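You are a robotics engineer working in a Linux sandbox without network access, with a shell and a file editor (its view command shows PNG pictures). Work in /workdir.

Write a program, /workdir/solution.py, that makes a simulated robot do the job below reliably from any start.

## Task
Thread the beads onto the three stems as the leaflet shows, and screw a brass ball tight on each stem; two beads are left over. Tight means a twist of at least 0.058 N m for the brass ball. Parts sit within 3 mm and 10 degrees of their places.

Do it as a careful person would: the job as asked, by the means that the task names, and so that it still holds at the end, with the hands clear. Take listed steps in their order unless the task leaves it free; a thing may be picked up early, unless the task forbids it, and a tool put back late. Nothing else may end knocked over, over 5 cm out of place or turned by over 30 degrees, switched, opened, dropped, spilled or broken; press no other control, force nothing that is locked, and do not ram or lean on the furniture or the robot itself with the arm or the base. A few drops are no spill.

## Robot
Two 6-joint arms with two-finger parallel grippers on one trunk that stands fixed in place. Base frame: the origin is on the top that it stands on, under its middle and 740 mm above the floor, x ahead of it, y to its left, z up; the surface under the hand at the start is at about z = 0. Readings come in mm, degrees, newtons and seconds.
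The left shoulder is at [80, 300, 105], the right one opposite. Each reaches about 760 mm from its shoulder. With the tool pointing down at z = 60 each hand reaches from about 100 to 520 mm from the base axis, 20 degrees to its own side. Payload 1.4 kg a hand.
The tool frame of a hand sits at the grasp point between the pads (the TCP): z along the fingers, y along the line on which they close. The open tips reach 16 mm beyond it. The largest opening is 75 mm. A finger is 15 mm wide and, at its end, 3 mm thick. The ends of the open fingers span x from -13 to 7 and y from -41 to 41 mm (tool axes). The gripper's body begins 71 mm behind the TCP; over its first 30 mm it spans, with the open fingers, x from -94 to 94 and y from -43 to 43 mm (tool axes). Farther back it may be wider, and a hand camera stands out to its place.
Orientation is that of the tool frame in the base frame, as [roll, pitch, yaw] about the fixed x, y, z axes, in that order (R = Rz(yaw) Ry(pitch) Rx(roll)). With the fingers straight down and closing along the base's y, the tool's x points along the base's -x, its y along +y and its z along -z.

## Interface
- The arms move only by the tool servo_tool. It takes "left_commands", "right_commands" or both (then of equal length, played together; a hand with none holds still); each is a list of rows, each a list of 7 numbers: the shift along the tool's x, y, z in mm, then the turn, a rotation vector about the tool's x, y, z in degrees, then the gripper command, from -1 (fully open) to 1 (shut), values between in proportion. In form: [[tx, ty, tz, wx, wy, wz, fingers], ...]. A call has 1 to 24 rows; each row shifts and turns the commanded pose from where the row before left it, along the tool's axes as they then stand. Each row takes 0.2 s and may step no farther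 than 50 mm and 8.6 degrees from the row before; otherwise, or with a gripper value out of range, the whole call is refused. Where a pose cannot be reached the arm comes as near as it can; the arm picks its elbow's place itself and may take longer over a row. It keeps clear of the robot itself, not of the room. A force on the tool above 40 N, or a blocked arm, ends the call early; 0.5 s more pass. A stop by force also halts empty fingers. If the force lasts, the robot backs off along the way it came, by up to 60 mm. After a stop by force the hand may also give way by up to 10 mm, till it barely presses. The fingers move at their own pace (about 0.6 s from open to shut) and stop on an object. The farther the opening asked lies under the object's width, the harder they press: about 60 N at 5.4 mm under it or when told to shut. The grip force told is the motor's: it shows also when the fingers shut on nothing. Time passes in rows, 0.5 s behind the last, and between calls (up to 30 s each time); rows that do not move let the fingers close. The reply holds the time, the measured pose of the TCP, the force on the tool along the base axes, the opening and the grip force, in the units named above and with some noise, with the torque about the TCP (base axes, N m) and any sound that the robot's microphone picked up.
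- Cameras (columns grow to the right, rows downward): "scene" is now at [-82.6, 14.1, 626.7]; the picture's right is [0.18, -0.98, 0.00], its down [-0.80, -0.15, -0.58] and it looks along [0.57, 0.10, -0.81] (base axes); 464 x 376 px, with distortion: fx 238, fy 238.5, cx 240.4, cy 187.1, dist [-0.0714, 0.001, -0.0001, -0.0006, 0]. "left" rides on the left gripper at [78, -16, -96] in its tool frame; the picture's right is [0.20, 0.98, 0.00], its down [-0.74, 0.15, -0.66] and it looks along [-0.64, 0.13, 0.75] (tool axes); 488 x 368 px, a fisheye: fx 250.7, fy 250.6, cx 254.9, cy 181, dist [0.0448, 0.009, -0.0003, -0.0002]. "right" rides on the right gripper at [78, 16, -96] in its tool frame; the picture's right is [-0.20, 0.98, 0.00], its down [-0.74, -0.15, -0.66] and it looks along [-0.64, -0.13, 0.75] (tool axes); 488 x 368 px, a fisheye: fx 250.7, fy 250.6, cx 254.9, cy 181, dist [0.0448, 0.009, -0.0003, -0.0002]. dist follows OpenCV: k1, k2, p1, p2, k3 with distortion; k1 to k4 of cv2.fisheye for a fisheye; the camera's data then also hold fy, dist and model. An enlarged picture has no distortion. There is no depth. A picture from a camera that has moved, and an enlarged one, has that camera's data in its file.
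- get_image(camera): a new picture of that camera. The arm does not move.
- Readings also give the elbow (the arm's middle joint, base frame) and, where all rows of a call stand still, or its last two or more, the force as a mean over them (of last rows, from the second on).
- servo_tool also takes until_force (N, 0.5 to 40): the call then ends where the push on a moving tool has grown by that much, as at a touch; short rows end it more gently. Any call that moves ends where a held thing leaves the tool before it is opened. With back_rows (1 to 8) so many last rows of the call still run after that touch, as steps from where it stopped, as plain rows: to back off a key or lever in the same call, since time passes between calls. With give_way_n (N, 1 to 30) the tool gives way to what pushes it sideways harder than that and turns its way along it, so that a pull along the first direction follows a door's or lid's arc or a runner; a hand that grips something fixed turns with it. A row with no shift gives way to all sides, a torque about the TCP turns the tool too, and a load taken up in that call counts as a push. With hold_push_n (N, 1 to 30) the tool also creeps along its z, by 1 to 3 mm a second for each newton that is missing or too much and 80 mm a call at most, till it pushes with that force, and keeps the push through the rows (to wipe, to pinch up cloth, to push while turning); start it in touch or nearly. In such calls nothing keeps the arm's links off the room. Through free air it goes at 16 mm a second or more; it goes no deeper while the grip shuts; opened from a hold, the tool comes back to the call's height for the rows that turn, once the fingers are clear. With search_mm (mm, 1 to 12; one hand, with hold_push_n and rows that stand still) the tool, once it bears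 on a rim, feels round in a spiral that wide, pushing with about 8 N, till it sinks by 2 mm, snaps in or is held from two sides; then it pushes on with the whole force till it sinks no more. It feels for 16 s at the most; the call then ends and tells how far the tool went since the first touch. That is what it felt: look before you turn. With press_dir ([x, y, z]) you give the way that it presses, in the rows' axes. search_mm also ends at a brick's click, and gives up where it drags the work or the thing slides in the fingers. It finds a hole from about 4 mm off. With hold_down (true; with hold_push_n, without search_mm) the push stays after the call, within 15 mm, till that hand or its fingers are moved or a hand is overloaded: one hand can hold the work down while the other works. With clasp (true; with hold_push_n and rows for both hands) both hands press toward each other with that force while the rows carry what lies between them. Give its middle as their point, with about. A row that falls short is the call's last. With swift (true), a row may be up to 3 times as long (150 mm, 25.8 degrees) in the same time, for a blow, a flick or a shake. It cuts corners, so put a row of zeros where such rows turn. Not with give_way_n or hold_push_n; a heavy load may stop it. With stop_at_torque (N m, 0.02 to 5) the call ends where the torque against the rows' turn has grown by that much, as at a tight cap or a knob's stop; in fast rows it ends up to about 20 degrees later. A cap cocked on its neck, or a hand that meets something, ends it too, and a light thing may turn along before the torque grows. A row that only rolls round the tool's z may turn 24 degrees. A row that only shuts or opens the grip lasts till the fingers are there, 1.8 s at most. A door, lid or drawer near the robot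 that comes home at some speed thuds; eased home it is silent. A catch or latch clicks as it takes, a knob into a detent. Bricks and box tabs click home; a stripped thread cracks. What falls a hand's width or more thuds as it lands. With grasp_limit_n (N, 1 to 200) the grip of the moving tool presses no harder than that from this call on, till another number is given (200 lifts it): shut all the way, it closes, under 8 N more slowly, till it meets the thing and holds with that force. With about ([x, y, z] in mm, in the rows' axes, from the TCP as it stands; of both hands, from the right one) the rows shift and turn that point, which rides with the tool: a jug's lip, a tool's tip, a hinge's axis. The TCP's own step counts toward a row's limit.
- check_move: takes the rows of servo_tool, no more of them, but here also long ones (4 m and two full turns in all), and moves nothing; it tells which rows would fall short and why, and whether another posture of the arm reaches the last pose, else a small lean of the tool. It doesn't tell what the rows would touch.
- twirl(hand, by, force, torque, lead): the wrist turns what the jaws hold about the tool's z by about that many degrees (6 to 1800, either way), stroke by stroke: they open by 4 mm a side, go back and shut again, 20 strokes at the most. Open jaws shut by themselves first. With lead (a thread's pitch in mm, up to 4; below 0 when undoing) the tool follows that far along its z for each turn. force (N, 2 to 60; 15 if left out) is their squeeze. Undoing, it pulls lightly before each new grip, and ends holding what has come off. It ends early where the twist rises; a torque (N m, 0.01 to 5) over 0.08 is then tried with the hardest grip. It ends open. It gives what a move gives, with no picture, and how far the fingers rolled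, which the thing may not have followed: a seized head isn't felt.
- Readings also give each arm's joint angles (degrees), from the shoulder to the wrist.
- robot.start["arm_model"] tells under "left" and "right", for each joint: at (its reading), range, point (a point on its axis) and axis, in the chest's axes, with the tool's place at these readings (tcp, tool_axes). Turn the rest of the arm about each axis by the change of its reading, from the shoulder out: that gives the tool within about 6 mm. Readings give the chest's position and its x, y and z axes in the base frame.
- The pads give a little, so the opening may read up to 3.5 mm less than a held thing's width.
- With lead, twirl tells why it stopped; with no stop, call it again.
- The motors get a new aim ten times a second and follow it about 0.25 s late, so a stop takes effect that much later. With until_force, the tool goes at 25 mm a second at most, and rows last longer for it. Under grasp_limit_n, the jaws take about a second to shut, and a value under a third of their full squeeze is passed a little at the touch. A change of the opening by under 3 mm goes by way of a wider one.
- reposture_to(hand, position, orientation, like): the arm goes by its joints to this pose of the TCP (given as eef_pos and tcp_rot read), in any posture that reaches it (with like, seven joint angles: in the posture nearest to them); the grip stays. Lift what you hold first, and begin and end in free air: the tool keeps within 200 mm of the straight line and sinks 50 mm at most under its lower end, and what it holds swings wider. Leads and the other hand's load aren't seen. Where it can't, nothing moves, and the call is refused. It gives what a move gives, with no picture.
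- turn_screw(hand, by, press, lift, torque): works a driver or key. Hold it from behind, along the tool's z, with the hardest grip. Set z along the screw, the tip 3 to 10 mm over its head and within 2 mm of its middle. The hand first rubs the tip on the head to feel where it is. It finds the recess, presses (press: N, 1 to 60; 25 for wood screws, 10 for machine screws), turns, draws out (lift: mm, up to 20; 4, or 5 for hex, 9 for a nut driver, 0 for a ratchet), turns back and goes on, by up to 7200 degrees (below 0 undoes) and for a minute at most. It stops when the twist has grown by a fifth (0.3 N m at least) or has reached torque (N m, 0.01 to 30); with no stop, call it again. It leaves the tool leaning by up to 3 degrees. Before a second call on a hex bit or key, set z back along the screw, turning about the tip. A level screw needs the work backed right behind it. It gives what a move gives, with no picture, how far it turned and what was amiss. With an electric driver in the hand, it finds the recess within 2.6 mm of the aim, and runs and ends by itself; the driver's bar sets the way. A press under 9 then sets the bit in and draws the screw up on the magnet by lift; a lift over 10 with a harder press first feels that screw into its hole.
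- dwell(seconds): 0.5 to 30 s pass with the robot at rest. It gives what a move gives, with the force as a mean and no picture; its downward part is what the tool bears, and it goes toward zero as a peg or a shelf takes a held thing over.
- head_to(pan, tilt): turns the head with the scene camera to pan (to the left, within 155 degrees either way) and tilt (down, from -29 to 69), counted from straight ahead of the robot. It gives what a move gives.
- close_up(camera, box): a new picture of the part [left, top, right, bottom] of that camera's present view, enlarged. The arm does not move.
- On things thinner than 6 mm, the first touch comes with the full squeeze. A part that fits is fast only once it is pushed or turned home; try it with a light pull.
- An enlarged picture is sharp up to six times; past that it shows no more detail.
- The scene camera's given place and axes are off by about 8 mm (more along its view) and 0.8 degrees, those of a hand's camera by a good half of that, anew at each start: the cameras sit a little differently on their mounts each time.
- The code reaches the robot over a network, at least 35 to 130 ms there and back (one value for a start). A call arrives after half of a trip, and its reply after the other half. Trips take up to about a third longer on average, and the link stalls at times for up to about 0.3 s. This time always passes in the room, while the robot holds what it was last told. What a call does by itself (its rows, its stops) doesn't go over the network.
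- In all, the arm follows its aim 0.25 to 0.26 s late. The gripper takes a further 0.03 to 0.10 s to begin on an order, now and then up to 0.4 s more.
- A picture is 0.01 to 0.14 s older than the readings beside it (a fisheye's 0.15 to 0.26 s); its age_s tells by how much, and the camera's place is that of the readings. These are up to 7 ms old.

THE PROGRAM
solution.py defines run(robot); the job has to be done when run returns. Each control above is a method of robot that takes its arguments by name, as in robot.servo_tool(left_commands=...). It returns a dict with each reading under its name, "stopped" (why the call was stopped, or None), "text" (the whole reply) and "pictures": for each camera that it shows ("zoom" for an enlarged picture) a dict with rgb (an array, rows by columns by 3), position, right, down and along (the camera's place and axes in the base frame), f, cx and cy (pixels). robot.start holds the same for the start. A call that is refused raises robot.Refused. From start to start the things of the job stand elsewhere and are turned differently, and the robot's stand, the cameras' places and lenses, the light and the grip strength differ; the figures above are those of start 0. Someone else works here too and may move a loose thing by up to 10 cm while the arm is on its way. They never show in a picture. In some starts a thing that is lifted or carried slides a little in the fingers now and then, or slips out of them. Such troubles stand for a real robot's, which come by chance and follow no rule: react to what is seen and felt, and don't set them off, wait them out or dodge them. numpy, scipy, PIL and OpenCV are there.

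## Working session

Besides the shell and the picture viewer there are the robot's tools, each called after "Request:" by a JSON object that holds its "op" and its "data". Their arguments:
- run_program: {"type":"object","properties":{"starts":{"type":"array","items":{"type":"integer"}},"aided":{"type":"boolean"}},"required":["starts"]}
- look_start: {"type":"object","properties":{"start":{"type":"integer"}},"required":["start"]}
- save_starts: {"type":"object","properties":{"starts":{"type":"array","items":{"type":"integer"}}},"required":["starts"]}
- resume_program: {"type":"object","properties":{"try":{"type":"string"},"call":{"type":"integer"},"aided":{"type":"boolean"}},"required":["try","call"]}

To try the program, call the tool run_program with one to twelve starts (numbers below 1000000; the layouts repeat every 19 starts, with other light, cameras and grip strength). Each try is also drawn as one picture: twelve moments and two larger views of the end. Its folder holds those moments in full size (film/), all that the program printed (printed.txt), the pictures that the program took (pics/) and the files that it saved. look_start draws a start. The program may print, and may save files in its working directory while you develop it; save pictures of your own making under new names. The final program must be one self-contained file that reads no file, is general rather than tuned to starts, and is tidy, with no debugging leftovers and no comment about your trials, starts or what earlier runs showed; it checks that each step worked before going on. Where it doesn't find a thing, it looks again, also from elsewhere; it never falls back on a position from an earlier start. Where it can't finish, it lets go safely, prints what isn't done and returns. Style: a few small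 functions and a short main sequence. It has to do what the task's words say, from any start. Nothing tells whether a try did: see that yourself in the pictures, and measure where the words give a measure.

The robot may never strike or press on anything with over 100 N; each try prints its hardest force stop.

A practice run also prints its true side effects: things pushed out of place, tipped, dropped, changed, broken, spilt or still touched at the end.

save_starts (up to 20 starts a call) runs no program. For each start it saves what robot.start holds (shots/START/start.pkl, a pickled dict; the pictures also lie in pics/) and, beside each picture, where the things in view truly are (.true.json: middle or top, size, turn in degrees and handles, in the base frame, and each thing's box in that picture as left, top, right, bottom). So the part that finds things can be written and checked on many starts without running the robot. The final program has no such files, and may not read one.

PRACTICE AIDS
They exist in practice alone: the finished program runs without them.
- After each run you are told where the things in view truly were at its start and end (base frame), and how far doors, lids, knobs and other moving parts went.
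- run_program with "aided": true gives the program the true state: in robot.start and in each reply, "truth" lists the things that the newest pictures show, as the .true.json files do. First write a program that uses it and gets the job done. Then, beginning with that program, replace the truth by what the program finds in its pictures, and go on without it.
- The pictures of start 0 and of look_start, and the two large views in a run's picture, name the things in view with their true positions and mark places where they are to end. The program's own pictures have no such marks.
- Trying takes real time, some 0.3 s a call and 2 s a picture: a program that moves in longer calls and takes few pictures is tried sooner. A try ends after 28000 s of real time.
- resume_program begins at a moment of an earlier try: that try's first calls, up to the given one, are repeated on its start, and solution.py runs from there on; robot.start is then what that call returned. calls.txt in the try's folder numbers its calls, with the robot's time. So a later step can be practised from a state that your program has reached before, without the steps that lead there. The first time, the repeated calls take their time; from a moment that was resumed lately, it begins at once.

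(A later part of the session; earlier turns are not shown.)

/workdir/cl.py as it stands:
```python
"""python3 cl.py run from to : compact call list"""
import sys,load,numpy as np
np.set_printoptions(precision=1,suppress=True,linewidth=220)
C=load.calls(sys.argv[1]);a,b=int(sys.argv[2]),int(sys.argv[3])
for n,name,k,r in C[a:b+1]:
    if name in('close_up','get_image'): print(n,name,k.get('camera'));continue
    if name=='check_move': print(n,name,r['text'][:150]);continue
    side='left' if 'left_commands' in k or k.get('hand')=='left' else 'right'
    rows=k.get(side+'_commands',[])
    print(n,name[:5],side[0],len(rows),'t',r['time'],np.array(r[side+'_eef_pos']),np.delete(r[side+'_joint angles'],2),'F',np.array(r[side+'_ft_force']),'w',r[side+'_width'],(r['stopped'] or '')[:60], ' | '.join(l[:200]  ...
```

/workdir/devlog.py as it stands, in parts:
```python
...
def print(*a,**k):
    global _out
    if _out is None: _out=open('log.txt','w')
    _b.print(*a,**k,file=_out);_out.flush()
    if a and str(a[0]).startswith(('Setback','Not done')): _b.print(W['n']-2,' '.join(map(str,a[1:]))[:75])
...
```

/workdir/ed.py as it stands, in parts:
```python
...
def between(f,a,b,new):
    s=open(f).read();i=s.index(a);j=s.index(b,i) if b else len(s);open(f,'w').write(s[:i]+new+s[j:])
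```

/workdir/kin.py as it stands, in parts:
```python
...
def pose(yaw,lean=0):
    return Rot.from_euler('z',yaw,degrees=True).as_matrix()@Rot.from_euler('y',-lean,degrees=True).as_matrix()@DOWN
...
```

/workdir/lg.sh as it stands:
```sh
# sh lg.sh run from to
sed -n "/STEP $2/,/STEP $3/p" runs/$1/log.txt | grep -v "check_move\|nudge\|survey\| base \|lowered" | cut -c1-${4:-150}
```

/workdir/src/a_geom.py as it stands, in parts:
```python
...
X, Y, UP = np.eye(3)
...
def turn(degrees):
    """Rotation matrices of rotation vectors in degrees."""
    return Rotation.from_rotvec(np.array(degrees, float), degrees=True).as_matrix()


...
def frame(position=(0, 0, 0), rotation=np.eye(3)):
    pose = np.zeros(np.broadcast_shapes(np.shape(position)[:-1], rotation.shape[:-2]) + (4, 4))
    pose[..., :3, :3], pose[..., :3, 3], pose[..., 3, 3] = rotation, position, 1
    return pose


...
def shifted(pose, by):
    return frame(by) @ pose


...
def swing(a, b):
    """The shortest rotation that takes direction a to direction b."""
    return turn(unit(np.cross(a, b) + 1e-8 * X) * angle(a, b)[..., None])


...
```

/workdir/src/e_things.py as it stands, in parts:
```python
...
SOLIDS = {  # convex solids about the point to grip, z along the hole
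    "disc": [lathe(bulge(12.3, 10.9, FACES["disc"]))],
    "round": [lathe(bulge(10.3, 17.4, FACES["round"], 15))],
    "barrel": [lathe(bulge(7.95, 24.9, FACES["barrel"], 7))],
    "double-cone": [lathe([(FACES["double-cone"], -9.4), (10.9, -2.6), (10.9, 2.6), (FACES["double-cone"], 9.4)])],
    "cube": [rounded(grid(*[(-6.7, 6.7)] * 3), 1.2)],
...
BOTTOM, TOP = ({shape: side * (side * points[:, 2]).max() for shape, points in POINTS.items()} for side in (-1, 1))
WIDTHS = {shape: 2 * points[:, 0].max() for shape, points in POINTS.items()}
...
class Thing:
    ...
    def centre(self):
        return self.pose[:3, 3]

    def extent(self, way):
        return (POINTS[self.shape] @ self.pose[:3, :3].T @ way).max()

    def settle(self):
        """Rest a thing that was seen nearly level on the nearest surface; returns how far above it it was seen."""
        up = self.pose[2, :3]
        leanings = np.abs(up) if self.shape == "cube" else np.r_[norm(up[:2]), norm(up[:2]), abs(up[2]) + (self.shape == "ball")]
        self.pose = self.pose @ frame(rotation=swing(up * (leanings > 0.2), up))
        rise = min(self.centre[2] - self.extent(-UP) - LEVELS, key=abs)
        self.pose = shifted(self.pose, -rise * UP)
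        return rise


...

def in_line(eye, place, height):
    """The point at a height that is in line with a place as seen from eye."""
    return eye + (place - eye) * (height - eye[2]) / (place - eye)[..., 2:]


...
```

```bash
cd /workdir && sh lg.sh 027_start83 17_0 18_0 | cut -c1-170; sh lg.sh 027_start83 19_0 20_0 | cut -c1-170; python3 cl.py runs/027_start83 552 562 | cut -c1-220; grep -h SOUND runs/027*/log.txt | sort | uniq -c; sh lg.sh 027_start85 13_0 14_0 | cut -c1-170
```

```text
STEP 17_0 put_on_stem (('brass', 'ball'), 0) t 1189.6 call 700 16:54:50
  plan [208.65  96.93  15.9 ] 0 left 3.9 [-10.  25.] [-1.5  0.   9. ] 31.8
   fit 150 look 1 [-3.68 -2.01  1.1 ] 2 [('brass ball', 53)]
   TRUE look ('brass', 'ball') depth 2.4 across [1.   1.93 1.07] tilt 0 2
  plan [204.98  94.93  15.9 ] 0 left 2.5 [-11.  25.] [-1.5  0.   9. ] 31.8
   shut ball 16.6 13.4
   TRUE hand ('brass', 'ball') depth 1.6 across [0.04 2.37 0.  ] tilt 1 1
   fit 151 in hand 51 [-1.69  0.28  9.87] moved [-0.98 -0.02  0.49] 1.4
  hover [-20.  24.]
   TRUE hand ('brass', 'ball') depth -1.0 across [-0.14 -0.4  -0.13] tilt 2 0
   fit 154 in hand 50 [-1.71  0.3  10.09] moved [-0.02  0.02  0.22] 0.6
   tilt 0.4 gap 5.8
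   TRUE hand ('brass', 'ball') depth -1.9 across [ 0.   -0.84  0.26] tilt 3 1
   fit 155 in hand 47 [-1.53  0.21  9.79] moved [ 0.18 -0.09 -0.3 ] 0.5
   threaded [-0.78  0.02 -1.11] 1.0
  hover [-20.  23.]
   TRUE hand ('brass', 'ball') depth -0.8 across [-0.6  -0.84 -0.79] tilt 3 1
   fit 158 in hand 48 [-1.49  0.19  9.77] moved [ 0.03 -0.02 -0.03] 0.7
   tilt 1.1 gap 7.5
   TRUE hand ('brass', 'ball') depth -0.8 across [0.12 0.29 0.12] tilt 6 3
   fit 159 in hand 48 [-1.47  0.19  9.76] moved [ 0.03 -0.   -0.01] 0.9
   threaded [ 0.51 -0.55 -3.4 ] 3.5
   fit 160 on stem 58 [-0.04 -0.81  1.03]
STEP 18_0 tighten (('brass', 'ball'), 0) t 1263.2 call 746 16:56:22
STEP 19_0 put_on_stem (('brass', 'ball'), 1) t 1538.2 call 840 17:06:09
  plan [412.2  242.27  21.78] 79 left 9.4 [51. 35.] [ 1.5  0.  10.3] 31.8
   fit 165 look 1 [-2.31 -1.67 -1.6 ] 81 [('brass ball', 46)]
   TRUE look ('brass', 'ball') depth 2.0 across [2.68 2.64 5.44] tilt 82 81
  plan [409.89 240.6   21.16] 81 left 9.2 [54. 35.] [ 1.5  0.  10.3] 31.8
   shut ball 16.6 14.4
   TRUE hand ('brass', 'ball') depth 3.9 across [0.79 1.75 5.47] tilt 81 81
   fit 166 in hand 33 [ 2.22  0.14 11.5 ] moved [-0.08  0.12  0.79] 0.0
  set down [280. 390.   0.] 17 [140. -29.]
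  plan [280.  390.   15.9] 0 left 3.5 [70. 25.] [-1.5 -0.   9. ] 31.8
   fit 167 look 1 [-5.66  5.09  0.18] 2 [('brass ball', 51)]
   TRUE look ('brass', 'ball') depth -0.5 across [ 2.75 -0.31  0.13] tilt 0 2
  plan [274.34 395.09  15.9 ] 0 left 3.1 [70. 25.] [-1.5 -0.   9. ] 31.8
   shut ball 16.9 15.4
   TRUE hand ('brass', 'ball') depth -0.8 across [ 1.41 -0.03  0.43] tilt 1 2
   fit 168 in hand 56 [-2.96  0.3   8.79] moved [-1.14  0.54  0.01] 2.2
  hover [-20.  23.]
   TRUE hand ('brass', 'ball') depth -1.0 across [-0.34 -0.5  -0.45] tilt 1 1
   fit 171 in hand 50 [-2.8   0.29  8.59] moved [ 0.17 -0.   -0.2 ] 0.1
   tilt 0.5 gap 6.6
   TRUE hand ('brass', 'ball') depth -0.5 across [0.26 0.35 0.35] tilt 0 1
   fit 172 in hand 44 [-2.52  0.16  8.33] moved [ 0.28 -0.13 -0.26] 3.3
   threaded [ 0.52 -0.2  -3.97] 1.5
   fit 173 on stem 60 [0.   0.27 1.05]
STEP 20_0 tighten (('brass', 'ball'), 1) t 1631.7 call 894 17:08:07
552 check_move every row is in reach
553 servo l 10 t 830.5 [369.9 349.1  27.9] [ -8.4   0.  128.4  26.2  88.  -12.2] F [0.4 0.  4.1] w 31.7  
554 servo l 4 t 831.9 [371.  349.2  24.7] [ -8.4   0.5 128.8  25.1  88.  -12.2] F [0.3 0.4 3.4] w 31.7  
555 servo l 4 t 833.3 [369.8 349.   23.4] [ -8.4   0.5 129.1  25.   88.  -12.2] F [-0.7 -0.5  3.3] w 31.7  
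556 servo l 1 t 835.2 [370.4 349.   22.4] [ -8.4   0.6 129.3  24.5  88.  -12. ] F [-2.4 -1.4  3.6] w 16.8  
557 servo l 11 t 838.0 [362.3 348.8  70.9] [ -8.6  -4.9 122.6  36.9  87.8 -12.3] F [ 0.6 -2.  -5. ] w 16.8  
558 close_up left
559 repos l 0 t 842.1 [362.6 348.7  71.1] [ -8.5  -4.8 122.6  36.9  87.9 -12.3] F [-0.3  0.1  0.7] w 16.8  
560 servo l 19 t 844.4 [411.7 141.9 137.7] [26.  13.8 86.5 57.5 96.9 10.2] F [ 7.2 -0.8  1.4] w 0.0 stopped in row 9 (left hand): the held thing left the tool;  
561 repos l 0 t 845.2 [414.1 144.3 138.4] [25.7 13.6 86.8 56.9 97.   9.3] F [-1.2  1.7 -1.3] w 0.0  
562 servo l 1 t 846.1 [414.1 144.1 138.3] [25.7 13.6 86.8 56.9 97.   9.6] F [-2.1  2.7 -1.6] w 31.8  
     11    SOUND heard: thud
STEP 13_0 put_on_stem (('white', 'disc'), 2) t 734.6 call 468 16:41:29
  plan [ 445.15 -164.45   17.45] 0 right 6.7 [20. 25.] [ 4.5  0.  12.9] 38.6
   fit 109 look 1 [-1.57  0.94  0.66] 0 [('white disc', 88)]
   TRUE look ('white', 'disc') depth 1.1 across [ 0.97 -1.36  0.67] tilt 0 0
  plan [ 443.59 -163.51   17.45] 0 right 6.3 [15. 25.] [ 4.5 -0.  12.9] 38.6
   shut disc 23.5 12.3
   TRUE hand ('white', 'disc') depth 0.9 across [ 0.34 -1.33  0.3 ] tilt 0 0
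   fit 110 in hand 71 [ 5.13  0.15 14.25] moved [ 1.08 -0.04  1.85] 0.1
  hover [10. 25.]
   TRUE hand ('white', 'disc') depth 0.7 across [-0.01 -0.4  -0.03] tilt 0 0
   fit 113 in hand 63 [ 5.25  0.18 14.03] moved [ 0.12  0.03 -0.22] 0.1
   tilt 0.3 gap 7.5
   TRUE hand ('white', 'disc') depth 0.8 across [ 0.55 -1.5   0.85] tilt 25 154
   fit 114 in hand 34 [ 4.99  0.15 13.79] moved [-0.26 -0.03 -0.24] 157.8
   threaded [-2.4   0.7  -6.85] 154.4
Setback: the white disc lies askew in the fingers
STEP 13_1 put_on_stem (('white', 'disc'), 2) t 773.9 call 495 16:42:19
  set down [130. -75.   0.] 160 [119.  27.]
   fit 117 on stem -8 [ -2.04  -1.57 -10.14]
   fit 118 on stem -6 [  3.02  -3.39 -11.44]
  plan [130.   -75.     5.45] 0 right 5.9 [80. 15.] [ 3.   0.  12.9] 38.6
   fit 119 look 1 [-0.96  0.05  3.06] 0 [('white disc', 95)]
   TRUE look ('white', 'disc') depth 1.7 across [ 1.42 -2.02 -1.19] tilt 0 0
  plan [129.04 -74.95   5.45] 0 right 5.3 [80. 15.] [ 3.   0.  12.9] 38.6
   shut disc 23.9 14.6
   TRUE hand ('white', 'disc') depth 0.9 across [ 0.17 -1.64 -1.79] tilt 0 0
   fit 120 in hand 67 [ 1.74  0.07 12.98] moved [-1.35 -0.07  0.03] 0.4
  hover [10. 15.]
   TRUE hand ('white', 'disc') depth 0.8 across [0.29 0.13 0.34] tilt 0 0
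   fit 123 in hand 66 [ 2.24  0.13 12.28] moved [ 0.5   0.06 -0.7 ] 0.2
   tilt 0.2 gap 9.2
   TRUE hand ('white', 'disc') depth 0.6 across [ 1.02 -0.18  1.09] tilt 4 4
   fit 124 in hand 71 [ 2.08  0.11 12.52] moved [-0.16 -0.02  0.24] 0.4
   threaded [ -0.5   -0.15 -13.65] 4.0
   fit 125 on stem 73 [-1.06  0.15  0.51]
STEP 14_0 put_on_stem (('orange', 'round'), 2) t 849.1 call 546 16:44:06
```

```bash
cd /workdir && for r in 80 83 85 88 89 91 94 82; do echo == $r; grep -A0 "strokes\|turned\|on stem" runs/027_start$r/log.txt | awk '/strokes/{printf "\n%s: ", $0} /turned/{printf "%s ", $2} END{print ""}'; done; sed -n "/STEP 20_0/,\$p" runs/027_start80/log.txt | tail -22 | cut -c1-170
```

```text
== 80

  strokes right -10 0: 120 119 120 120 119 120 119 119 119 119 119 119 120 119 119 119 119 120 31 15 
  strokes left -100 0: 119 120 120 119 120 119 120 120 119 119 120 119 119 120 120 119 119 120 27 14 
  strokes left -110 0: 119 120 119 119 119 119 120 120 119 120 119 119 119 119 120 119 120 119 34 13 
== 83

  strokes right -10 0: 120 120 120 120 119 119 119 119 120 119 120 120 120 120 120 119 119 119 35 7 
  strokes left -100 0: 119 119 119 120 119 119 119 119 119 119 120 120 119 119 119 119 119 119 26 5 
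  strokes left -110 0: 120 120 120 120 119 119 119 119 120 119 120 120 119 120 120 120 119 119 29 5 
== 85

  strokes right -20 0: 120 120 120 120 120 119 119 120 119 119 119 119 120 119 120 120 120 119 30 5 
  strokes left -110 0: 120 119 119 120 120 120 120 120 119 119 119 119 119 119 119 120 120 119 24 5 
  strokes right -10 0: 119 120 120 120 120 120 120 120 120 120 120 120 120 120 119 119 120 120 35 6 
== 88

  strokes right -20 0: 119 120 120 119 120 119 120 120 120 120 120 120 119 119 120 120 120 120 22 6 
  strokes right -10 0: 120 120 120 120 120 120 120 120 119 120 120 120 119 120 120 120 120 120 16 5 
  strokes right -20 0: 120 120 119 119 120 119 119 119 119 119 120 119 119 120 119 120 120 119 22 7 
== 89

  strokes left -110 0: 120 120 120 119 119 120 119 119 120 119 120 120 120 120 120 119 120 120 29 5 
  strokes left -100 0: 119 120 119 120 119 120 119 120 120 120 120 120 120 119 120 119 120 120 21 6 
  strokes left -100 0: 120 120 120 120 120 120 120 120 120 120 120 120 120 120 120 120 120 120 21 5 
== 91

  strokes right -10 0: 120 120 120 120 119 120 119 120 120 120 119 120 120 120 119 119 120 119 22 6 
  strokes left -110 0: 119 120 120 119 119 120 119 120 119 120 120 120 120 119 120 119 119 120 30 6 
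  strokes left -120 0: 119 119 119 119 119 120 119 119 119 119 119 119 120 120 120 120 119 119 35 5 
== 94
left 
  strokes right -10 0: 120 119 120 120 120 120 120 119 120 119 120 120 119 120 119 119 119 120 29 54 8 6 
  strokes left -110 0: 120 119 120 120 120 120 119 119 119 120 119 120 119 120 119 119 119 120 31 6 
  strokes left -110 0: 119 119 120 120 119 119 120 120 120 119 119 120 119 120 119 120 119 120 30 29 
== 82

  strokes left -110 0: 119 119 119 120 120 120 120 120 120 119 120 120 119 119 120 120 120 120 24 18 
  strokes left -100 0: 119 120 120 120 120 120 120 119 120 119 119 119 120 120 120 120 120 119 26 15 
   shut ball 16.5 13.1
   turned 120 [ 1.66  1.05 10.32] [0.08, -0.01, 0.13]
   stroke 15 [0.51 0.17 9.21] [ 0.55  1.04 -1.27  1.05  0.98  1.19]
   shut ball 16.7 13.1
   turned 119 [1.73 1.07 9.12] [0.07, -0.05, 0.11]
   stroke 16 [ 0.6   0.56 10.21] [ 0.63  1.08 -1.1   0.9   1.08  1.39]
   shut ball 16.8 13.3
   turned 120 [1.44 0.94 9.73] [0.03, -0.03, 0.1]
   stroke 17 [ 0.53 -0.86 10.61] [ 0.48  1.02 -0.93  0.95  1.01  1.08]
   shut ball 16.8 9.5
   turned 119 [ 1.58  0.71 10.24] [0.05, -0.08, 0.12]
   stroke 18 [ 0.82 -0.21 10.21] [ 0.51  0.86 -0.81  0.72  0.89  0.99]
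   shut ball 16.7 13.5
   stopped: stopped in row 6 (left hand): the torque grew by the amount asked; the commanded pose is now the measured one
   turned 34 [ 1.75 -0.07  9.99] [0.06, -0.01, 0.04]
   stroke 19 [ 1.56 -0.04  9.51] [ 0.57  1.13 -1.39  1.35  0.8   1.18]
   shut ball 17.1 12.9
   stopped: stopped in row 3 (left hand): the torque grew by the amount asked; the commanded pose is now the measured one
   turned 13 [ 3.21  0.1  10.13] [0.07, 0.08, 0.06]
   fit 162 base [ 1. nan nan nan] [0.58 0.3  0.62]
   fit 163 on stem 49 [ 0.01 -0.31  1.19]
STEP 21_0 stand_clear () t 1955.2 call 939 17:18:09
```

```bash
cd /workdir && ls dev; for r in 021 022 023; do echo == $r; wc -l runs/${r}_start1/log.txt; tail -32 runs/${r}_start1/log.txt | cut -c1-190; done
```

```text
_resume.py
b1.py
b2.py
common.py
e1.py
e2.py
e3.py
e4.py
e5.py
e6.py
e_things_old.py
m1.py
m2.py
probe.py
state.py
== 021
15 runs/021_start1/log.txt
Traceback (most recent call last):
  File "solution.py", line 1380, in run
    try: _run(REC)
         ~~~~^^^^^
  File "solution.py", line 1336, in run
    tell(arm,table,stem,'start',True);print([t for t in REC.truth if 'ball' in t['name']])
    ~~~~^^^^^^^^^^^^^^^^^^^^^^^^^^^^^
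  File "solution.py", line 1332, in tell
    r=arm.reply;print(tag,r['time'],apply(arm.tool(),W['p'])-tip,'F',arm.force,'T',r[arm.side+'_ft_torque'],'lag',arm.aim-arm.q,arm.width,r[arm.side+'_grip_force'],extra(r),[(t['centre'],t['
                                                                                                                                                                    ~~~~~^^^
  File "solution.py", line 1327, in extra
    def extra(r): return [l for l in r['text'].splitlines() if not l.startswith(('left_','right_','chest','head','time')) and 'joints allow' not in l]
                                     ~^^^^^^^^
KeyError: 'text'

== 022
93 runs/022_start1/log.txt
15 turned None 1360.3 [-0.91  0.71  7.79] F [-6.3  4.9 -0.4] T [-0.06, 0.07, 0.13] lag [ 0.25  1.9  -2.76  2.22  0.66 -1.12] 16.7 15.2 [] []
15 back 1365.5 [-2.57  5.71  6.69] F [-3.8  8.7 -4.6] T [-0.09, 0.04, -0.06] lag [ 1.07  2.25 -3.12  1.49  1.93  1.58] 27.5 0.1 [] []
16 shut 1367.1 [-0.81  1.52  7.77] F [-1.8  4.6 -0.3] T [-0.14, 0.02, -0.06] lag [ 0.94  2.11 -2.75  1.99  1.9   0.68] 16.4 15.1 [] []
16 turned None 1373.1 [-1.24  0.69  7.3 ] F [-5.8  2.6 -2.5] T [-0.02, 0.02, 0.1] lag [ 0.3   1.91 -2.88  2.29  0.88 -1.02] 16.4 15.4 [] []
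16 back 1378.5 [-2.26  5.81  6.98] F [-3.8  9.4 -4.4] T [-0.09, 0.07, -0.09] lag [ 1.08  2.31 -3.15  1.49  1.82  1.26] 27.5 0.1 [] []
17 shut 1380.1 [-1.7   1.22  7.37] F [-1.2  3.5 -0.2] T [-0.15, 0.05, -0.05] lag [ 0.82  2.23 -3.    2.13  1.91  0.57] 16.2 16.0 [] []
17 turned None 1386.3 [-1.24  1.34  6.7 ] F [-7.5  3.8 -3.2] T [-0.07, -0.01, 0.11] lag [ 0.26  1.84 -2.87  2.15  0.65 -0.91] 16.2 15.4 [] []
17 back 1391.9 [-2.19  6.17  6.86] F [-3.2  8.8 -5.4] T [-0.13, 0.08, -0.09] lag [ 1.24  2.47 -3.39  1.68  2.1   1.26] 27.9 0.5 [] []
18 shut 1393.5 [-0.92  1.9   7.96] F [-0.6  3.7 -0.4] T [-0.16, 0.05, -0.02] lag [ 1.01  2.27 -2.92  2.08  2.01  0.68] 16.5 15.0 [] []
18 turned None 1400.8 [-1.75  0.6   7.4 ] F [-4.5  2.7 -0.4] T [0.02, -0.05, 0.11] lag [ 0.22  1.93 -2.87  2.19  0.93 -0.61] 16.5 15.3 [] []
18 back 1405.8 [-2.2   6.57  6.67] F [-4.4  9.2 -5.4] T [-0.1, 0.05, -0.09] lag [ 1.28  2.47 -3.42  1.68  2.12  1.58] 27.8 0.2 [] []
19 shut 1407.5 [-0.84  1.98  7.35] F [-2.8  5.2  0.1] T [-0.16, 0.01, -0.01] lag [ 1.08  2.33 -3.13  2.29  2.12  0.76] 16.4 16.1 [] []
19 turned None 1414.3 [-2.14  0.38  6.75] F [-6.6  3.5 -2.1] T [-0.04, -0.02, 0.1] lag [ 0.39  1.64 -2.64  1.91  1.44 -0.61] 16.4 15.6 [] []
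19 back 1419.9 [-2.62  6.79  7.09] F [-3.1  8.7 -4.9] T [-0.07, 0.06, -0.05] lag [ 1.29  2.36 -3.15  1.35  2.22  1.67] 27.5 0.0 [] []
20 shut 1421.5 [-1.05  2.3   7.97] F [-1.5  4.8 -0.1] T [-0.15, 0.04, -0.05] lag [ 1.08  2.22 -2.82  1.91  2.12  0.77] 16.9 14.7 [] []
20 turned None 1429.2 [-2.48  0.09  7.22] F [-6.2  3.2 -4.3] T [-0.01, -0.01, 0.08] lag [ 0.2   1.9  -2.89  2.19  1.14 -0.71] 16.9 15.2 [] []
20 back 1434.3 [-2.9   6.89  7.09] F [-4.5  8.4 -3.9] T [-0.1, 0.05, -0.08] lag [ 1.23  2.45 -3.29  1.42  2.14  1.67] 27.8 0.4 [] []
21 shut 1435.9 [-1.84  2.4   7.97] F [-0.6  4.3 -0.6] T [-0.14, 0.06, -0.03] lag [ 0.99  2.42 -3.1   2.03  2.12  0.67] 16.6 15.8 [] []
21 turned None 1442.9 [-2.75  0.67  7.26] F [-6.7  3.3  0.3] T [-0.1, 0.01, 0.12] lag [ 0.43  1.81 -2.75  1.92  1.56 -0.92] 16.6 15.8 [] []
21 back 1448.3 [-3.33  6.98  6.59] F [-4.   9.5 -5.7] T [-0.11, 0.05, -0.1] lag [ 1.26  2.53 -3.5   1.53  2.29  1.57] 27.5 0.6 [] []
22 shut 1449.9 [-2.17  2.59  7.67] F [-1.5  5.1 -0.4] T [-0.15, -0.02, -0.02] lag [ 1.06  2.45 -3.18  2.03  2.33  0.67] 16.5 14.9 [] []
   stopped: stopped in row 9 (left hand): the torque grew by the amount asked; the commanded pose is now the measured one | ['time: 1454.1', "left joints allow a turn about the tool's z of: 
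22 turned stopped in row 9 (left hand): the torque grew by the amount asked; the commanded pose is now the measured one 1455.0 [-1.57  1.03  7.67] F [ 0.9 -0.3 -0.7] T [0.03, -0.02, 0.07] la
22 back 1459.9 [0.14 0.35 8.46] F [-4.6 10.3 -4.8] T [-0.14, 0.05, -0.1] lag [ 0.45  1.32 -1.59  1.24  0.79  0.97] 27.6 0.0 [] []
23 shut 1461.5 [-1.    2.68  7.48] F [-4.3 11.2 -0.2] T [-0.15, 0.05, -0.03] lag [ 0.39  1.03 -1.38  0.35  0.52  0.47] 17.0 13.9 [] []
   stopped: stopped in row 3 (left hand): the torque grew by the amount asked; the commanded pose is now the measured one | ['time: 1462.7', "left joints allow a turn about the tool's z of: 
23 turned stopped in row 3 (left hand): the torque grew by the amount asked; the commanded pose is now the measured one 1463.6 [-0.91  2.89  7.89] F [-1.3  0.3  0.9] T [0.01, -0.03, 0.21] la
23 back 1468.4 [ 0.34 -0.54  9.46] F [-3.3  7.4 -3.4] T [-0.14, 0.01, -0.07] lag [ 0.3   1.06 -1.    0.81  0.72  0.57] 27.6 0.0 [] []
24 shut 1470.4 [-1.22  2.49 10.09] F [-3.7  7.5 -0.1] T [-0.1, 0.02, -0.03] lag [ 0.31  0.83 -0.48 -0.46  0.61  0.47] 16.7 16.2 [] []
   stopped: stopped in row 3 (left hand): the torque grew by the amount asked; the commanded pose is now the measured one | ['time: 1471.6', "left joints allow a turn about the tool's z of: 
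24 turned stopped in row 3 (left hand): the torque grew by the amount asked; the commanded pose is now the measured one 1472.4 [-0.55  2.85 10.07] F [ 1.3 -2.2  1.1] T [0.03, -0.05, 0.15] la
off 1477.6 [-0.21  3.75 49.87] F [-5.   8.6 -5.9] T [-0.05, -0.08, 0.01] lag [ 0.09  1.16 -1.3   0.82  0.    0.11] 39.6 0.0 [] []
== 023
56 runs/023_start1/log.txt
10 shut 1300.9 [ 1.47 -2.69  8.28] T [-0.01, -0.13, -0.1] lag [-0.02  1.39 -1.96  1.3  -0.83 -0.26] 17.4 6.3 [] [([315.0, -2.0, 100.0], -12.0)]
10 turned 119 False 1308.1 [-3.58  2.34  8.99] T [0.11, 0.09, 0.11] lag [ 0.38  1.77 -2.2   1.87  2.15  1.37] 16.8 5.8 [] [([315.0, -2.0, 100.0], -12.0)]
11 shut 1315.5 [ 1.05 -2.33  7.82] T [-0.01, -0.13, -0.11] lag [-0.1   1.12 -1.64  1.01 -0.84 -0.46] 16.6 11.7 [] [([315.0, -2.0, 100.0], -12.0)]
11 turned 119 False 1323.1 [-3.38  2.24  8.58] T [0.05, 0.06, 0.13] lag [ 0.41  1.87 -2.4   2.06  2.14  1.26] 16.6 12.4 [] [([315.0, -2.0, 100.0], -12.0)]
12 shut 1330.2 [ 1.42 -3.21  7.42] T [-0.04, -0.14, -0.1] lag [ 0.05  1.26 -1.88  1.1  -0.77 -0.15] 17.0 7.0 [] [([315.0, -2.0, 100.0], -12.0)]
12 turned 119 False 1337.4 [-3.99  2.54  8.2 ] T [0.06, 0.08, 0.13] lag [ 0.36  1.75 -2.25  1.93  2.26  1.56] 16.8 6.9 [] [([315.0, -2.0, 100.0], -12.0)]
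13 shut 1344.4 [ 1.42 -3.01  7.62] T [-0.04, -0.08, -0.1] lag [ 0.04  1.19 -1.7   0.97 -0.76 -0.25] 16.7 11.0 [] [([315.0, -2.0, 100.0], -12.0)]
13 turned 119 False 1351.1 [-4.05  2.24  8.07] T [0.06, 0.06, 0.14] lag [ 0.28  2.06 -2.7   2.26  2.05  1.36] 16.6 10.5 [] [([315.0, -2.0, 100.0], -12.0)]
14 shut 1358.2 [ 1.14 -3.18  7.49] T [0.0, -0.16, -0.12] lag [ 0.04  1.54 -2.17  1.37 -0.71 -0.17] 16.4 12.3 [] [([315.0, -2.0, 100.0], -12.0)]
14 turned 119 False 1365.8 [-3.95  2.32  7.79] T [0.03, 0.12, 0.12] lag [ 0.28  1.87 -2.45  2.1   2.05  1.67] 16.4 11.2 [] [([316.0, -2.0, 100.0], -12.0)]
15 shut 1373.3 [ 1.04 -2.94  6.5 ] T [-0.01, -0.1, -0.14] lag [-0.07  1.31 -2.01  1.25 -0.91 -0.36] 17.1 6.9 [] [([315.0, -2.0, 100.0], -12.0)]
15 turned 119 False 1380.2 [-3.7   2.07  7.26] T [0.06, 0.06, 0.09] lag [ 0.47  2.08 -2.79  2.44  2.36  1.77] 17.1 7.1 [] [([315.0, -2.0, 100.0], -12.0)]
16 shut 1387.2 [ 1.41 -3.89  6.3 ] T [-0.02, -0.13, -0.1] lag [ 0.14  1.58 -2.45  1.53 -0.72 -0.07] 17.1 11.5 [] [([315.0, -2.0, 100.0], -12.0)]
16 turned 119 False 1393.6 [-4.53  2.24  6.96] T [0.05, 0.08, 0.11] lag [ 0.21  2.25 -3.13  2.63  2.04  1.57] 16.9 10.7 [] [([315.0, -2.0, 100.0], -12.0)]
17 shut 1400.5 [ 1.5  -3.54  6.21] T [-0.02, -0.09, -0.11] lag [ 0.04  1.27 -2.01  1.17 -0.86 -0.05] 17.4 7.4 [] [([315.0, -2.0, 100.0], -12.0)]
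17 turned 119 False 1408.1 [-4.28  2.42  6.87] T [0.1, 0.08, 0.15] lag [ 0.29  2.01 -2.79  2.3   2.15  1.16] 17.4 7.6 [] [([315.0, -2.0, 100.0], -13.0)]
18 shut 1415.0 [ 1.2  -3.6   6.92] T [0.0, -0.14, -0.11] lag [ 0.1   1.39 -2.03  1.15 -0.7  -0.17] 16.1 21.7 [] [([315.0, -2.0, 100.0], -13.0)]
18 turned 119 False 1423.0 [-0.32  0.91  7.43] T [0.09, 0.05, 0.16] lag [ 0.6   2.05 -2.82  2.74  1.54  1.87] 16.9 11.5 [] [([315.0, -2.0, 100.0], -14.0)]
19 shut 1430.6 [ 1.41 -4.59  6.8 ] T [0.02, -0.13, -0.1] lag [ 0.16  1.67 -2.43  1.4  -0.82 -0.07] 16.9 12.4 [] [([315.0, -2.0, 100.0], -14.0)]
   stopped: stopped in row 4 (right hand): the torque grew by the amount asked; the commanded pose is now the measured one | ['time: 1432.4', "right joints allow a turn about the tool's z of
19 turned 18 True 1433.2 [-0.71 -3.27  7.44] T [-0.04, 0.05, 0.03] lag [-0.06  0.02 -0.02 -0.03  0.02  0.49] 16.8 11.0 [] [([315.0, -2.0, 100.0], -14.0)]
20 shut 1437.2 [0.82 0.15 8.58] T [0.03, -0.14, -0.12] lag [-0.4   0.82 -0.91  0.75 -0.94 -0.76] 17.2 6.7 [] [([315.0, -2.0, 100.0], -14.0)]
20 turned 119 False 1444.8 [0.72 0.72 9.02] T [0.08, 0.05, 0.14] lag [ 0.52  1.38 -1.56  1.58  1.03  1.46] 17.2 6.7 [] [([315.0, -2.0, 100.0], -14.0)]
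21 shut 1451.9 [ 0.72 -0.31  8.17] T [-0.01, -0.16, -0.1] lag [-0.32  1.13 -1.45  1.16 -0.83 -0.66] 16.5 10.9 [] [([315.0, -2.0, 100.0], -14.0)]
   stopped: stopped in row 4 (right hand): the torque grew by the amount asked; the commanded pose is now the measured one | ['time: 1453.8', "right joints allow a turn about the tool's z of
21 turned 19 True 1454.6 [-0.46 -1.58  8.8 ] T [-0.06, 0.01, 0.04] lag [-0.04  0.02 -0.   -0.01  0.07  0.4 ] 16.9 10.7 [] [([315.0, -2.0, 100.0], -14.0)]
force 10 14 None 1460.3 [-0.8   0.09  9.14] T [-0.09, 0.1, 0.14] lag [ 0.54 -1.61  1.1  -1.39  1.41  1.34] 17.1 6.8 [] [([315.0, -2.0, 100.0], -14.0)]
force 10 15 None 1461.9 [-1.64 -1.34  9.23] T [-0.05, 0.08, 0.18] lag [ 0.5  -1.29  0.81 -1.43  1.23  1.25] 17.1 6.4 [] [([315.0, -2.0, 100.0], -14.0)]
force 10 30 None 1463.7 [-1.32  0.58  8.67] T [0.12, -0.04, 0.16] lag [ 0.5   0.8  -0.88  0.48  1.59  1.29] 17.1 7.0 [] [([315.0, -2.0, 100.0], -14.0)]
   stopped: stopped in row 3 (right hand): the torque grew by the amount asked; the commanded pose is now the measured one | ['time: 1470.2', "right joints allow a turn about the tool's z of
  test 5 True 1471.0 [-0.01 -0.57  8.55] T [-0.06, -0.03, 0.02] lag [ 0.01  0.01  0.04 -0.17 -0.    0.69] 16.6 14.8 [] [([315.0, -2.0, 100.0], -14.0)]
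off 1475.7 [ 1.14  0.8  48.47] T [0.07, -0.07, 0.02] lag [ 0.1   0.85 -0.99  1.01  0.1   0.1 ] 39.4 0.1 [] [([315.0, -2.0, 100.0], -14.0)]
```

```bash
cd /workdir && python3 - <<'E'
import glob,re,numpy as np
R=[]
for f in sorted(glob.glob('runs/027*/log.txt')):
    if '82' in f: continue
    for l in open(f):
        m=re.match(r'\s+fit (\d+) base \[(.*?)\] \[(.*?)\]',l)
        if m:
            v=np.array(m[2].split(),float);R.append((f[14:16],int(m[1]),v,np.array(m[3].split(),float)))
print(len(R))
a=[r for r in R if not (r[2][1:]>0.6).any()];b=[r for r in R if (r[2][1:]>0.6).any()]
print(len(a),[(r[0],r[1],float(r[2][0])) for r in sorted(a,key=lambda r:r[2][0])[:14]])
print(len(b),[(r[0],r[1],float(r[2][0])) for r in sorted(b,key=lambda r:r[2][0])[:10]])
print([(r[0],r[1],r[2]) for r in R if (r[2][1:]<0.35).any()][:12])
E
grep -h "threaded" runs/027*/log.txt | sed 's/[][]//g' | awk '{d=sqrt($2*$2+$3*$3); if(d>1.8||$4>-3)print}' | head -20; grep -c "hover" runs/027*/log.txt
```

```text
489
144 [('88', 141, 0.91), ('85', 149, 0.93), ('80', 111, 0.95), ('85', 150, 0.95), ('88', 142, 0.97), ('83', 161, 0.98), ('83', 174, 0.98), ('94', 153, 0.98), ('80', 118, 0.99), ('80', 133, 0.99), ('80', 138, 0.99), ('80', 143, 0.99), ('80', 144, 0.99), ('80', 148, 0.99)]
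345 [('78', 101, 0.67), ('78', 100, 0.7), ('78', 103, 0.7), ('78', 104, 0.72), ('90', 6, 0.82), ('78', 6, 0.84), ('80', 12, 0.84), ('89', 6, 0.84), ('87', 6, 0.85), ('90', 12, 0.85)]
[]
   threaded   1.85  -1.24 -14.12 2.1
   threaded   2.1   -0.06 -15.19 176.3
   threaded -1.02 -0.32 -2.56 1.7
   threaded -0.44 -1.15 -2.19 178.4
   threaded  -1.73   1.24 -14.57 3.2
   threaded  -1.88   0.06 -18.47 175.8
   threaded   1.84  -0.34 -14.   3.2
   threaded  -1.55   1.11 -15.7  176.7
   threaded  1.24 -0.78 -2.56 178.2
   threaded  1.17  0.19 -2.72 1.9
   threaded -0.78  0.02 -1.11 1.0
   threaded -2.4   0.7  -6.85 154.4
   threaded  -2.09  -0.14 -13.42 3.3
   threaded  2.38 -1.15 -5.03 1.2
   threaded -0.73  0.02 -2.97 1.0
   threaded  -1.75   0.74 -15.21 3.4
   threaded  1.65 -0.3  -2.47 1.9
   threaded  -2.51  -0.19 -10.85 12.7
   threaded  -2.87   0.13 -11.1  12.6
   threaded  -1.87   0.38 -14.2  176.1
runs/027_start78/log.txt:13
runs/027_start80/log.txt:20
runs/027_start81/log.txt:9
runs/027_start82/log.txt:21
runs/027_start83/log.txt:23
runs/027_start85/log.txt:21
runs/027_start87/log.txt:0
runs/027_start88/log.txt:20
runs/027_start89/log.txt:20
runs/027_start90/log.txt:8
runs/027_start91/log.txt:18
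runs/027_start94/log.txt:18
```

```bash
cd /workdir && python3 - <<'E'
from ed import *
# ---- things
f='src/e_things.py'
between(f,'    def settle(self):','def in_line(','''    def span(self, way):
        """The opening at which fingers that close this way hold it."""
        return TOP[self.shape] - BOTTOM[self.shape] if abs(self.pose[:3, 2] @ way) > 0.9 else WIDTHS[self.shape]

    def settle(self, levels):
        """Rest it on the nearest of these levels, and straighten it if it was seen nearly on end or on its side."""
        up = self.pose[2, :3]
        leanings = np.abs(up) if self.shape == "cube" else np.r_[norm(up[:2]), norm(up[:2]), abs(up[2]) + (self.shape == "ball")]
        self.pose = self.pose @ frame(rotation=swing(up * (leanings > 0.2), up))
        self.pose = shifted(self.pose, min(np.array(levels) + self.extent(-UP) - self.centre[2], key=abs) * UP)


def resting_turns(shape):
    """Orientations in which a thing may lie: the upright one first, and any first part of the rest evenly spread."""
    if shape == "cube":
        return np.array([turn(yaw * UP) @ turn(90 * side) for side in (0 * X, X, Y) for yaw in range(0, 90, 6)])
    height, around = (np.arange(400 if shape == "ball" else 900)[:, None] * [0.7548777, 0.5698403] % 1).T
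    tilts = np.degrees(np.arccos(1 - height))
    if shape == "ball":  # on its collar, on its side, or with the collar raised
        tilts = np.maximum(np.degrees(np.arccos(0.5 - 1.5 * height)), 83) * (height > 0)
    return turn(np.outer(360 * around, UP)) @ turn(np.outer(tilts, Y))


RESTING = {shape: resting_turns(shape) for shape in SOLIDS}


''')
E
cat ed.py; sed -n 55,100p src/e_things.py; grep -n "masks_for\|def features" -A3 src/e_things.py | head -40
```

```text
def sub(f,a,b,count=1):
    s=open(f).read();assert a in s,(f,a);open(f,'w').write(s.replace(a,b,count))
def between(f,a,b,new):
    s=open(f).read();i=s.index(a);j=s.index(b,i) if b else len(s);open(f,'w').write(s[:i]+new+s[j:])
    def centre(self):
        return self.pose[:3, 3]

    def extent(self, way):
        return (POINTS[self.shape] @ self.pose[:3, :3].T @ way).max()

    def span(self, way):
        """The opening at which fingers that close this way hold it."""
        return TOP[self.shape] - BOTTOM[self.shape] if abs(self.pose[:3, 2] @ way) > 0.9 else WIDTHS[self.shape]

    def settle(self, levels):
        """Rest it on the nearest of these levels, and straighten it if it was seen nearly on end or on its side."""
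        up = self.pose[2, :3]
        leanings = np.abs(up) if self.shape == "cube" else np.r_[norm(up[:2]), norm(up[:2]), abs(up[2]) + (self.shape == "ball")]
        self.pose = self.pose @ frame(rotation=swing(up * (leanings > 0.2), up))
        self.pose = shifted(self.pose, min(np.array(levels) + self.extent(-UP) - self.centre[2], key=abs) * UP)


def resting_turns(shape):
    """Orientations in which a thing may lie: the upright one first, and any first part of the rest evenly spread."""
    if shape == "cube":
        return np.array([turn(yaw * UP) @ turn(90 * side) for side in (0 * X, X, Y) for yaw in range(0, 90, 6)])
    height, around = (np.arange(400 if shape == "ball" else 900)[:, None] * [0.7548777, 0.5698403] % 1).T
    tilts = np.degrees(np.arccos(1 - height))
    if shape == "ball":  # on its collar, on its side, or with the collar raised
        tilts = np.maximum(np.degrees(np.arccos(0.5 - 1.5 * height)), 83) * (height > 0)
    return turn(np.outer(360 * around, UP)) @ turn(np.outer(tilts, Y))


RESTING = {shape: resting_turns(shape) for shape in SOLIDS}


def in_line(eye, place, height):
    """The point at a height that is in line with a place as seen from eye."""
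    return eye + (place - eye) * (height - eye[2]) / (place - eye)[..., 2:]


def resting_poses(shape, eye, place, level):
    """Poses in which a thing may rest on a level, in line with a place as seen from eye."""
    return frame(in_line(eye, place, level - (POINTS[shape] @ RESTING[shape][:, 2].T).min(0)[:, None]), RESTING[shape])


def colour_masks(picture, scale):
    """For each colour, the pixels that show it; scale is in pixels a mm."""
    red, green, blue = np.moveaxis(log_colours(picture, max(0.7, 0.2 * scale)), -1, 0)
    u, v = red - green, blue - green
129:def features(shape, pose):
130-    """The outlines that a thing shows in this pose in the camera's frame, its silhouette first."""
131-    eye = inv(pose)[:3, 3]
132-    return SOLIDS[shape] + [ring for ring, least in RINGS[shape] if unit(eye - ring[0] * UP)[2] * np.sign(ring[0, 2]) > least]
--
135:def masks_for(picture, shape, pose, hidden, count):
136-    """What hides each outline; the ball's collar also lies behind its sphere."""
137-    masks = [hidden] * count
138-    if shape == "ball" and count == 2:
--
155:    for points, mask in zip(outlines, masks_for(picture, shape, pose, hidden, len(outlines))):
156-        line = np.hstack(outline(picture, points, pose, mask, scale / (1 + (np.ptp(points, axis=0).max() < 8)))[1:])
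157-        kept = np.vstack([kept, line[(cdist(line[:, :2], kept[:, :2]) > 0.6 * scale).all(1)]])
158-    columns, rows = np.round(kept[:, :2]).astype(int).T
--
177:        return ([now] * len(solids), masks_for(picture, shape, now, hidden, len(solids))) if masks else [now] * len(solids)
178-    return place(track(picture, solids, place, np.zeros(6), spread / 50, (4, 3, 2), 4)[0], False)[0]
179-
180-
```

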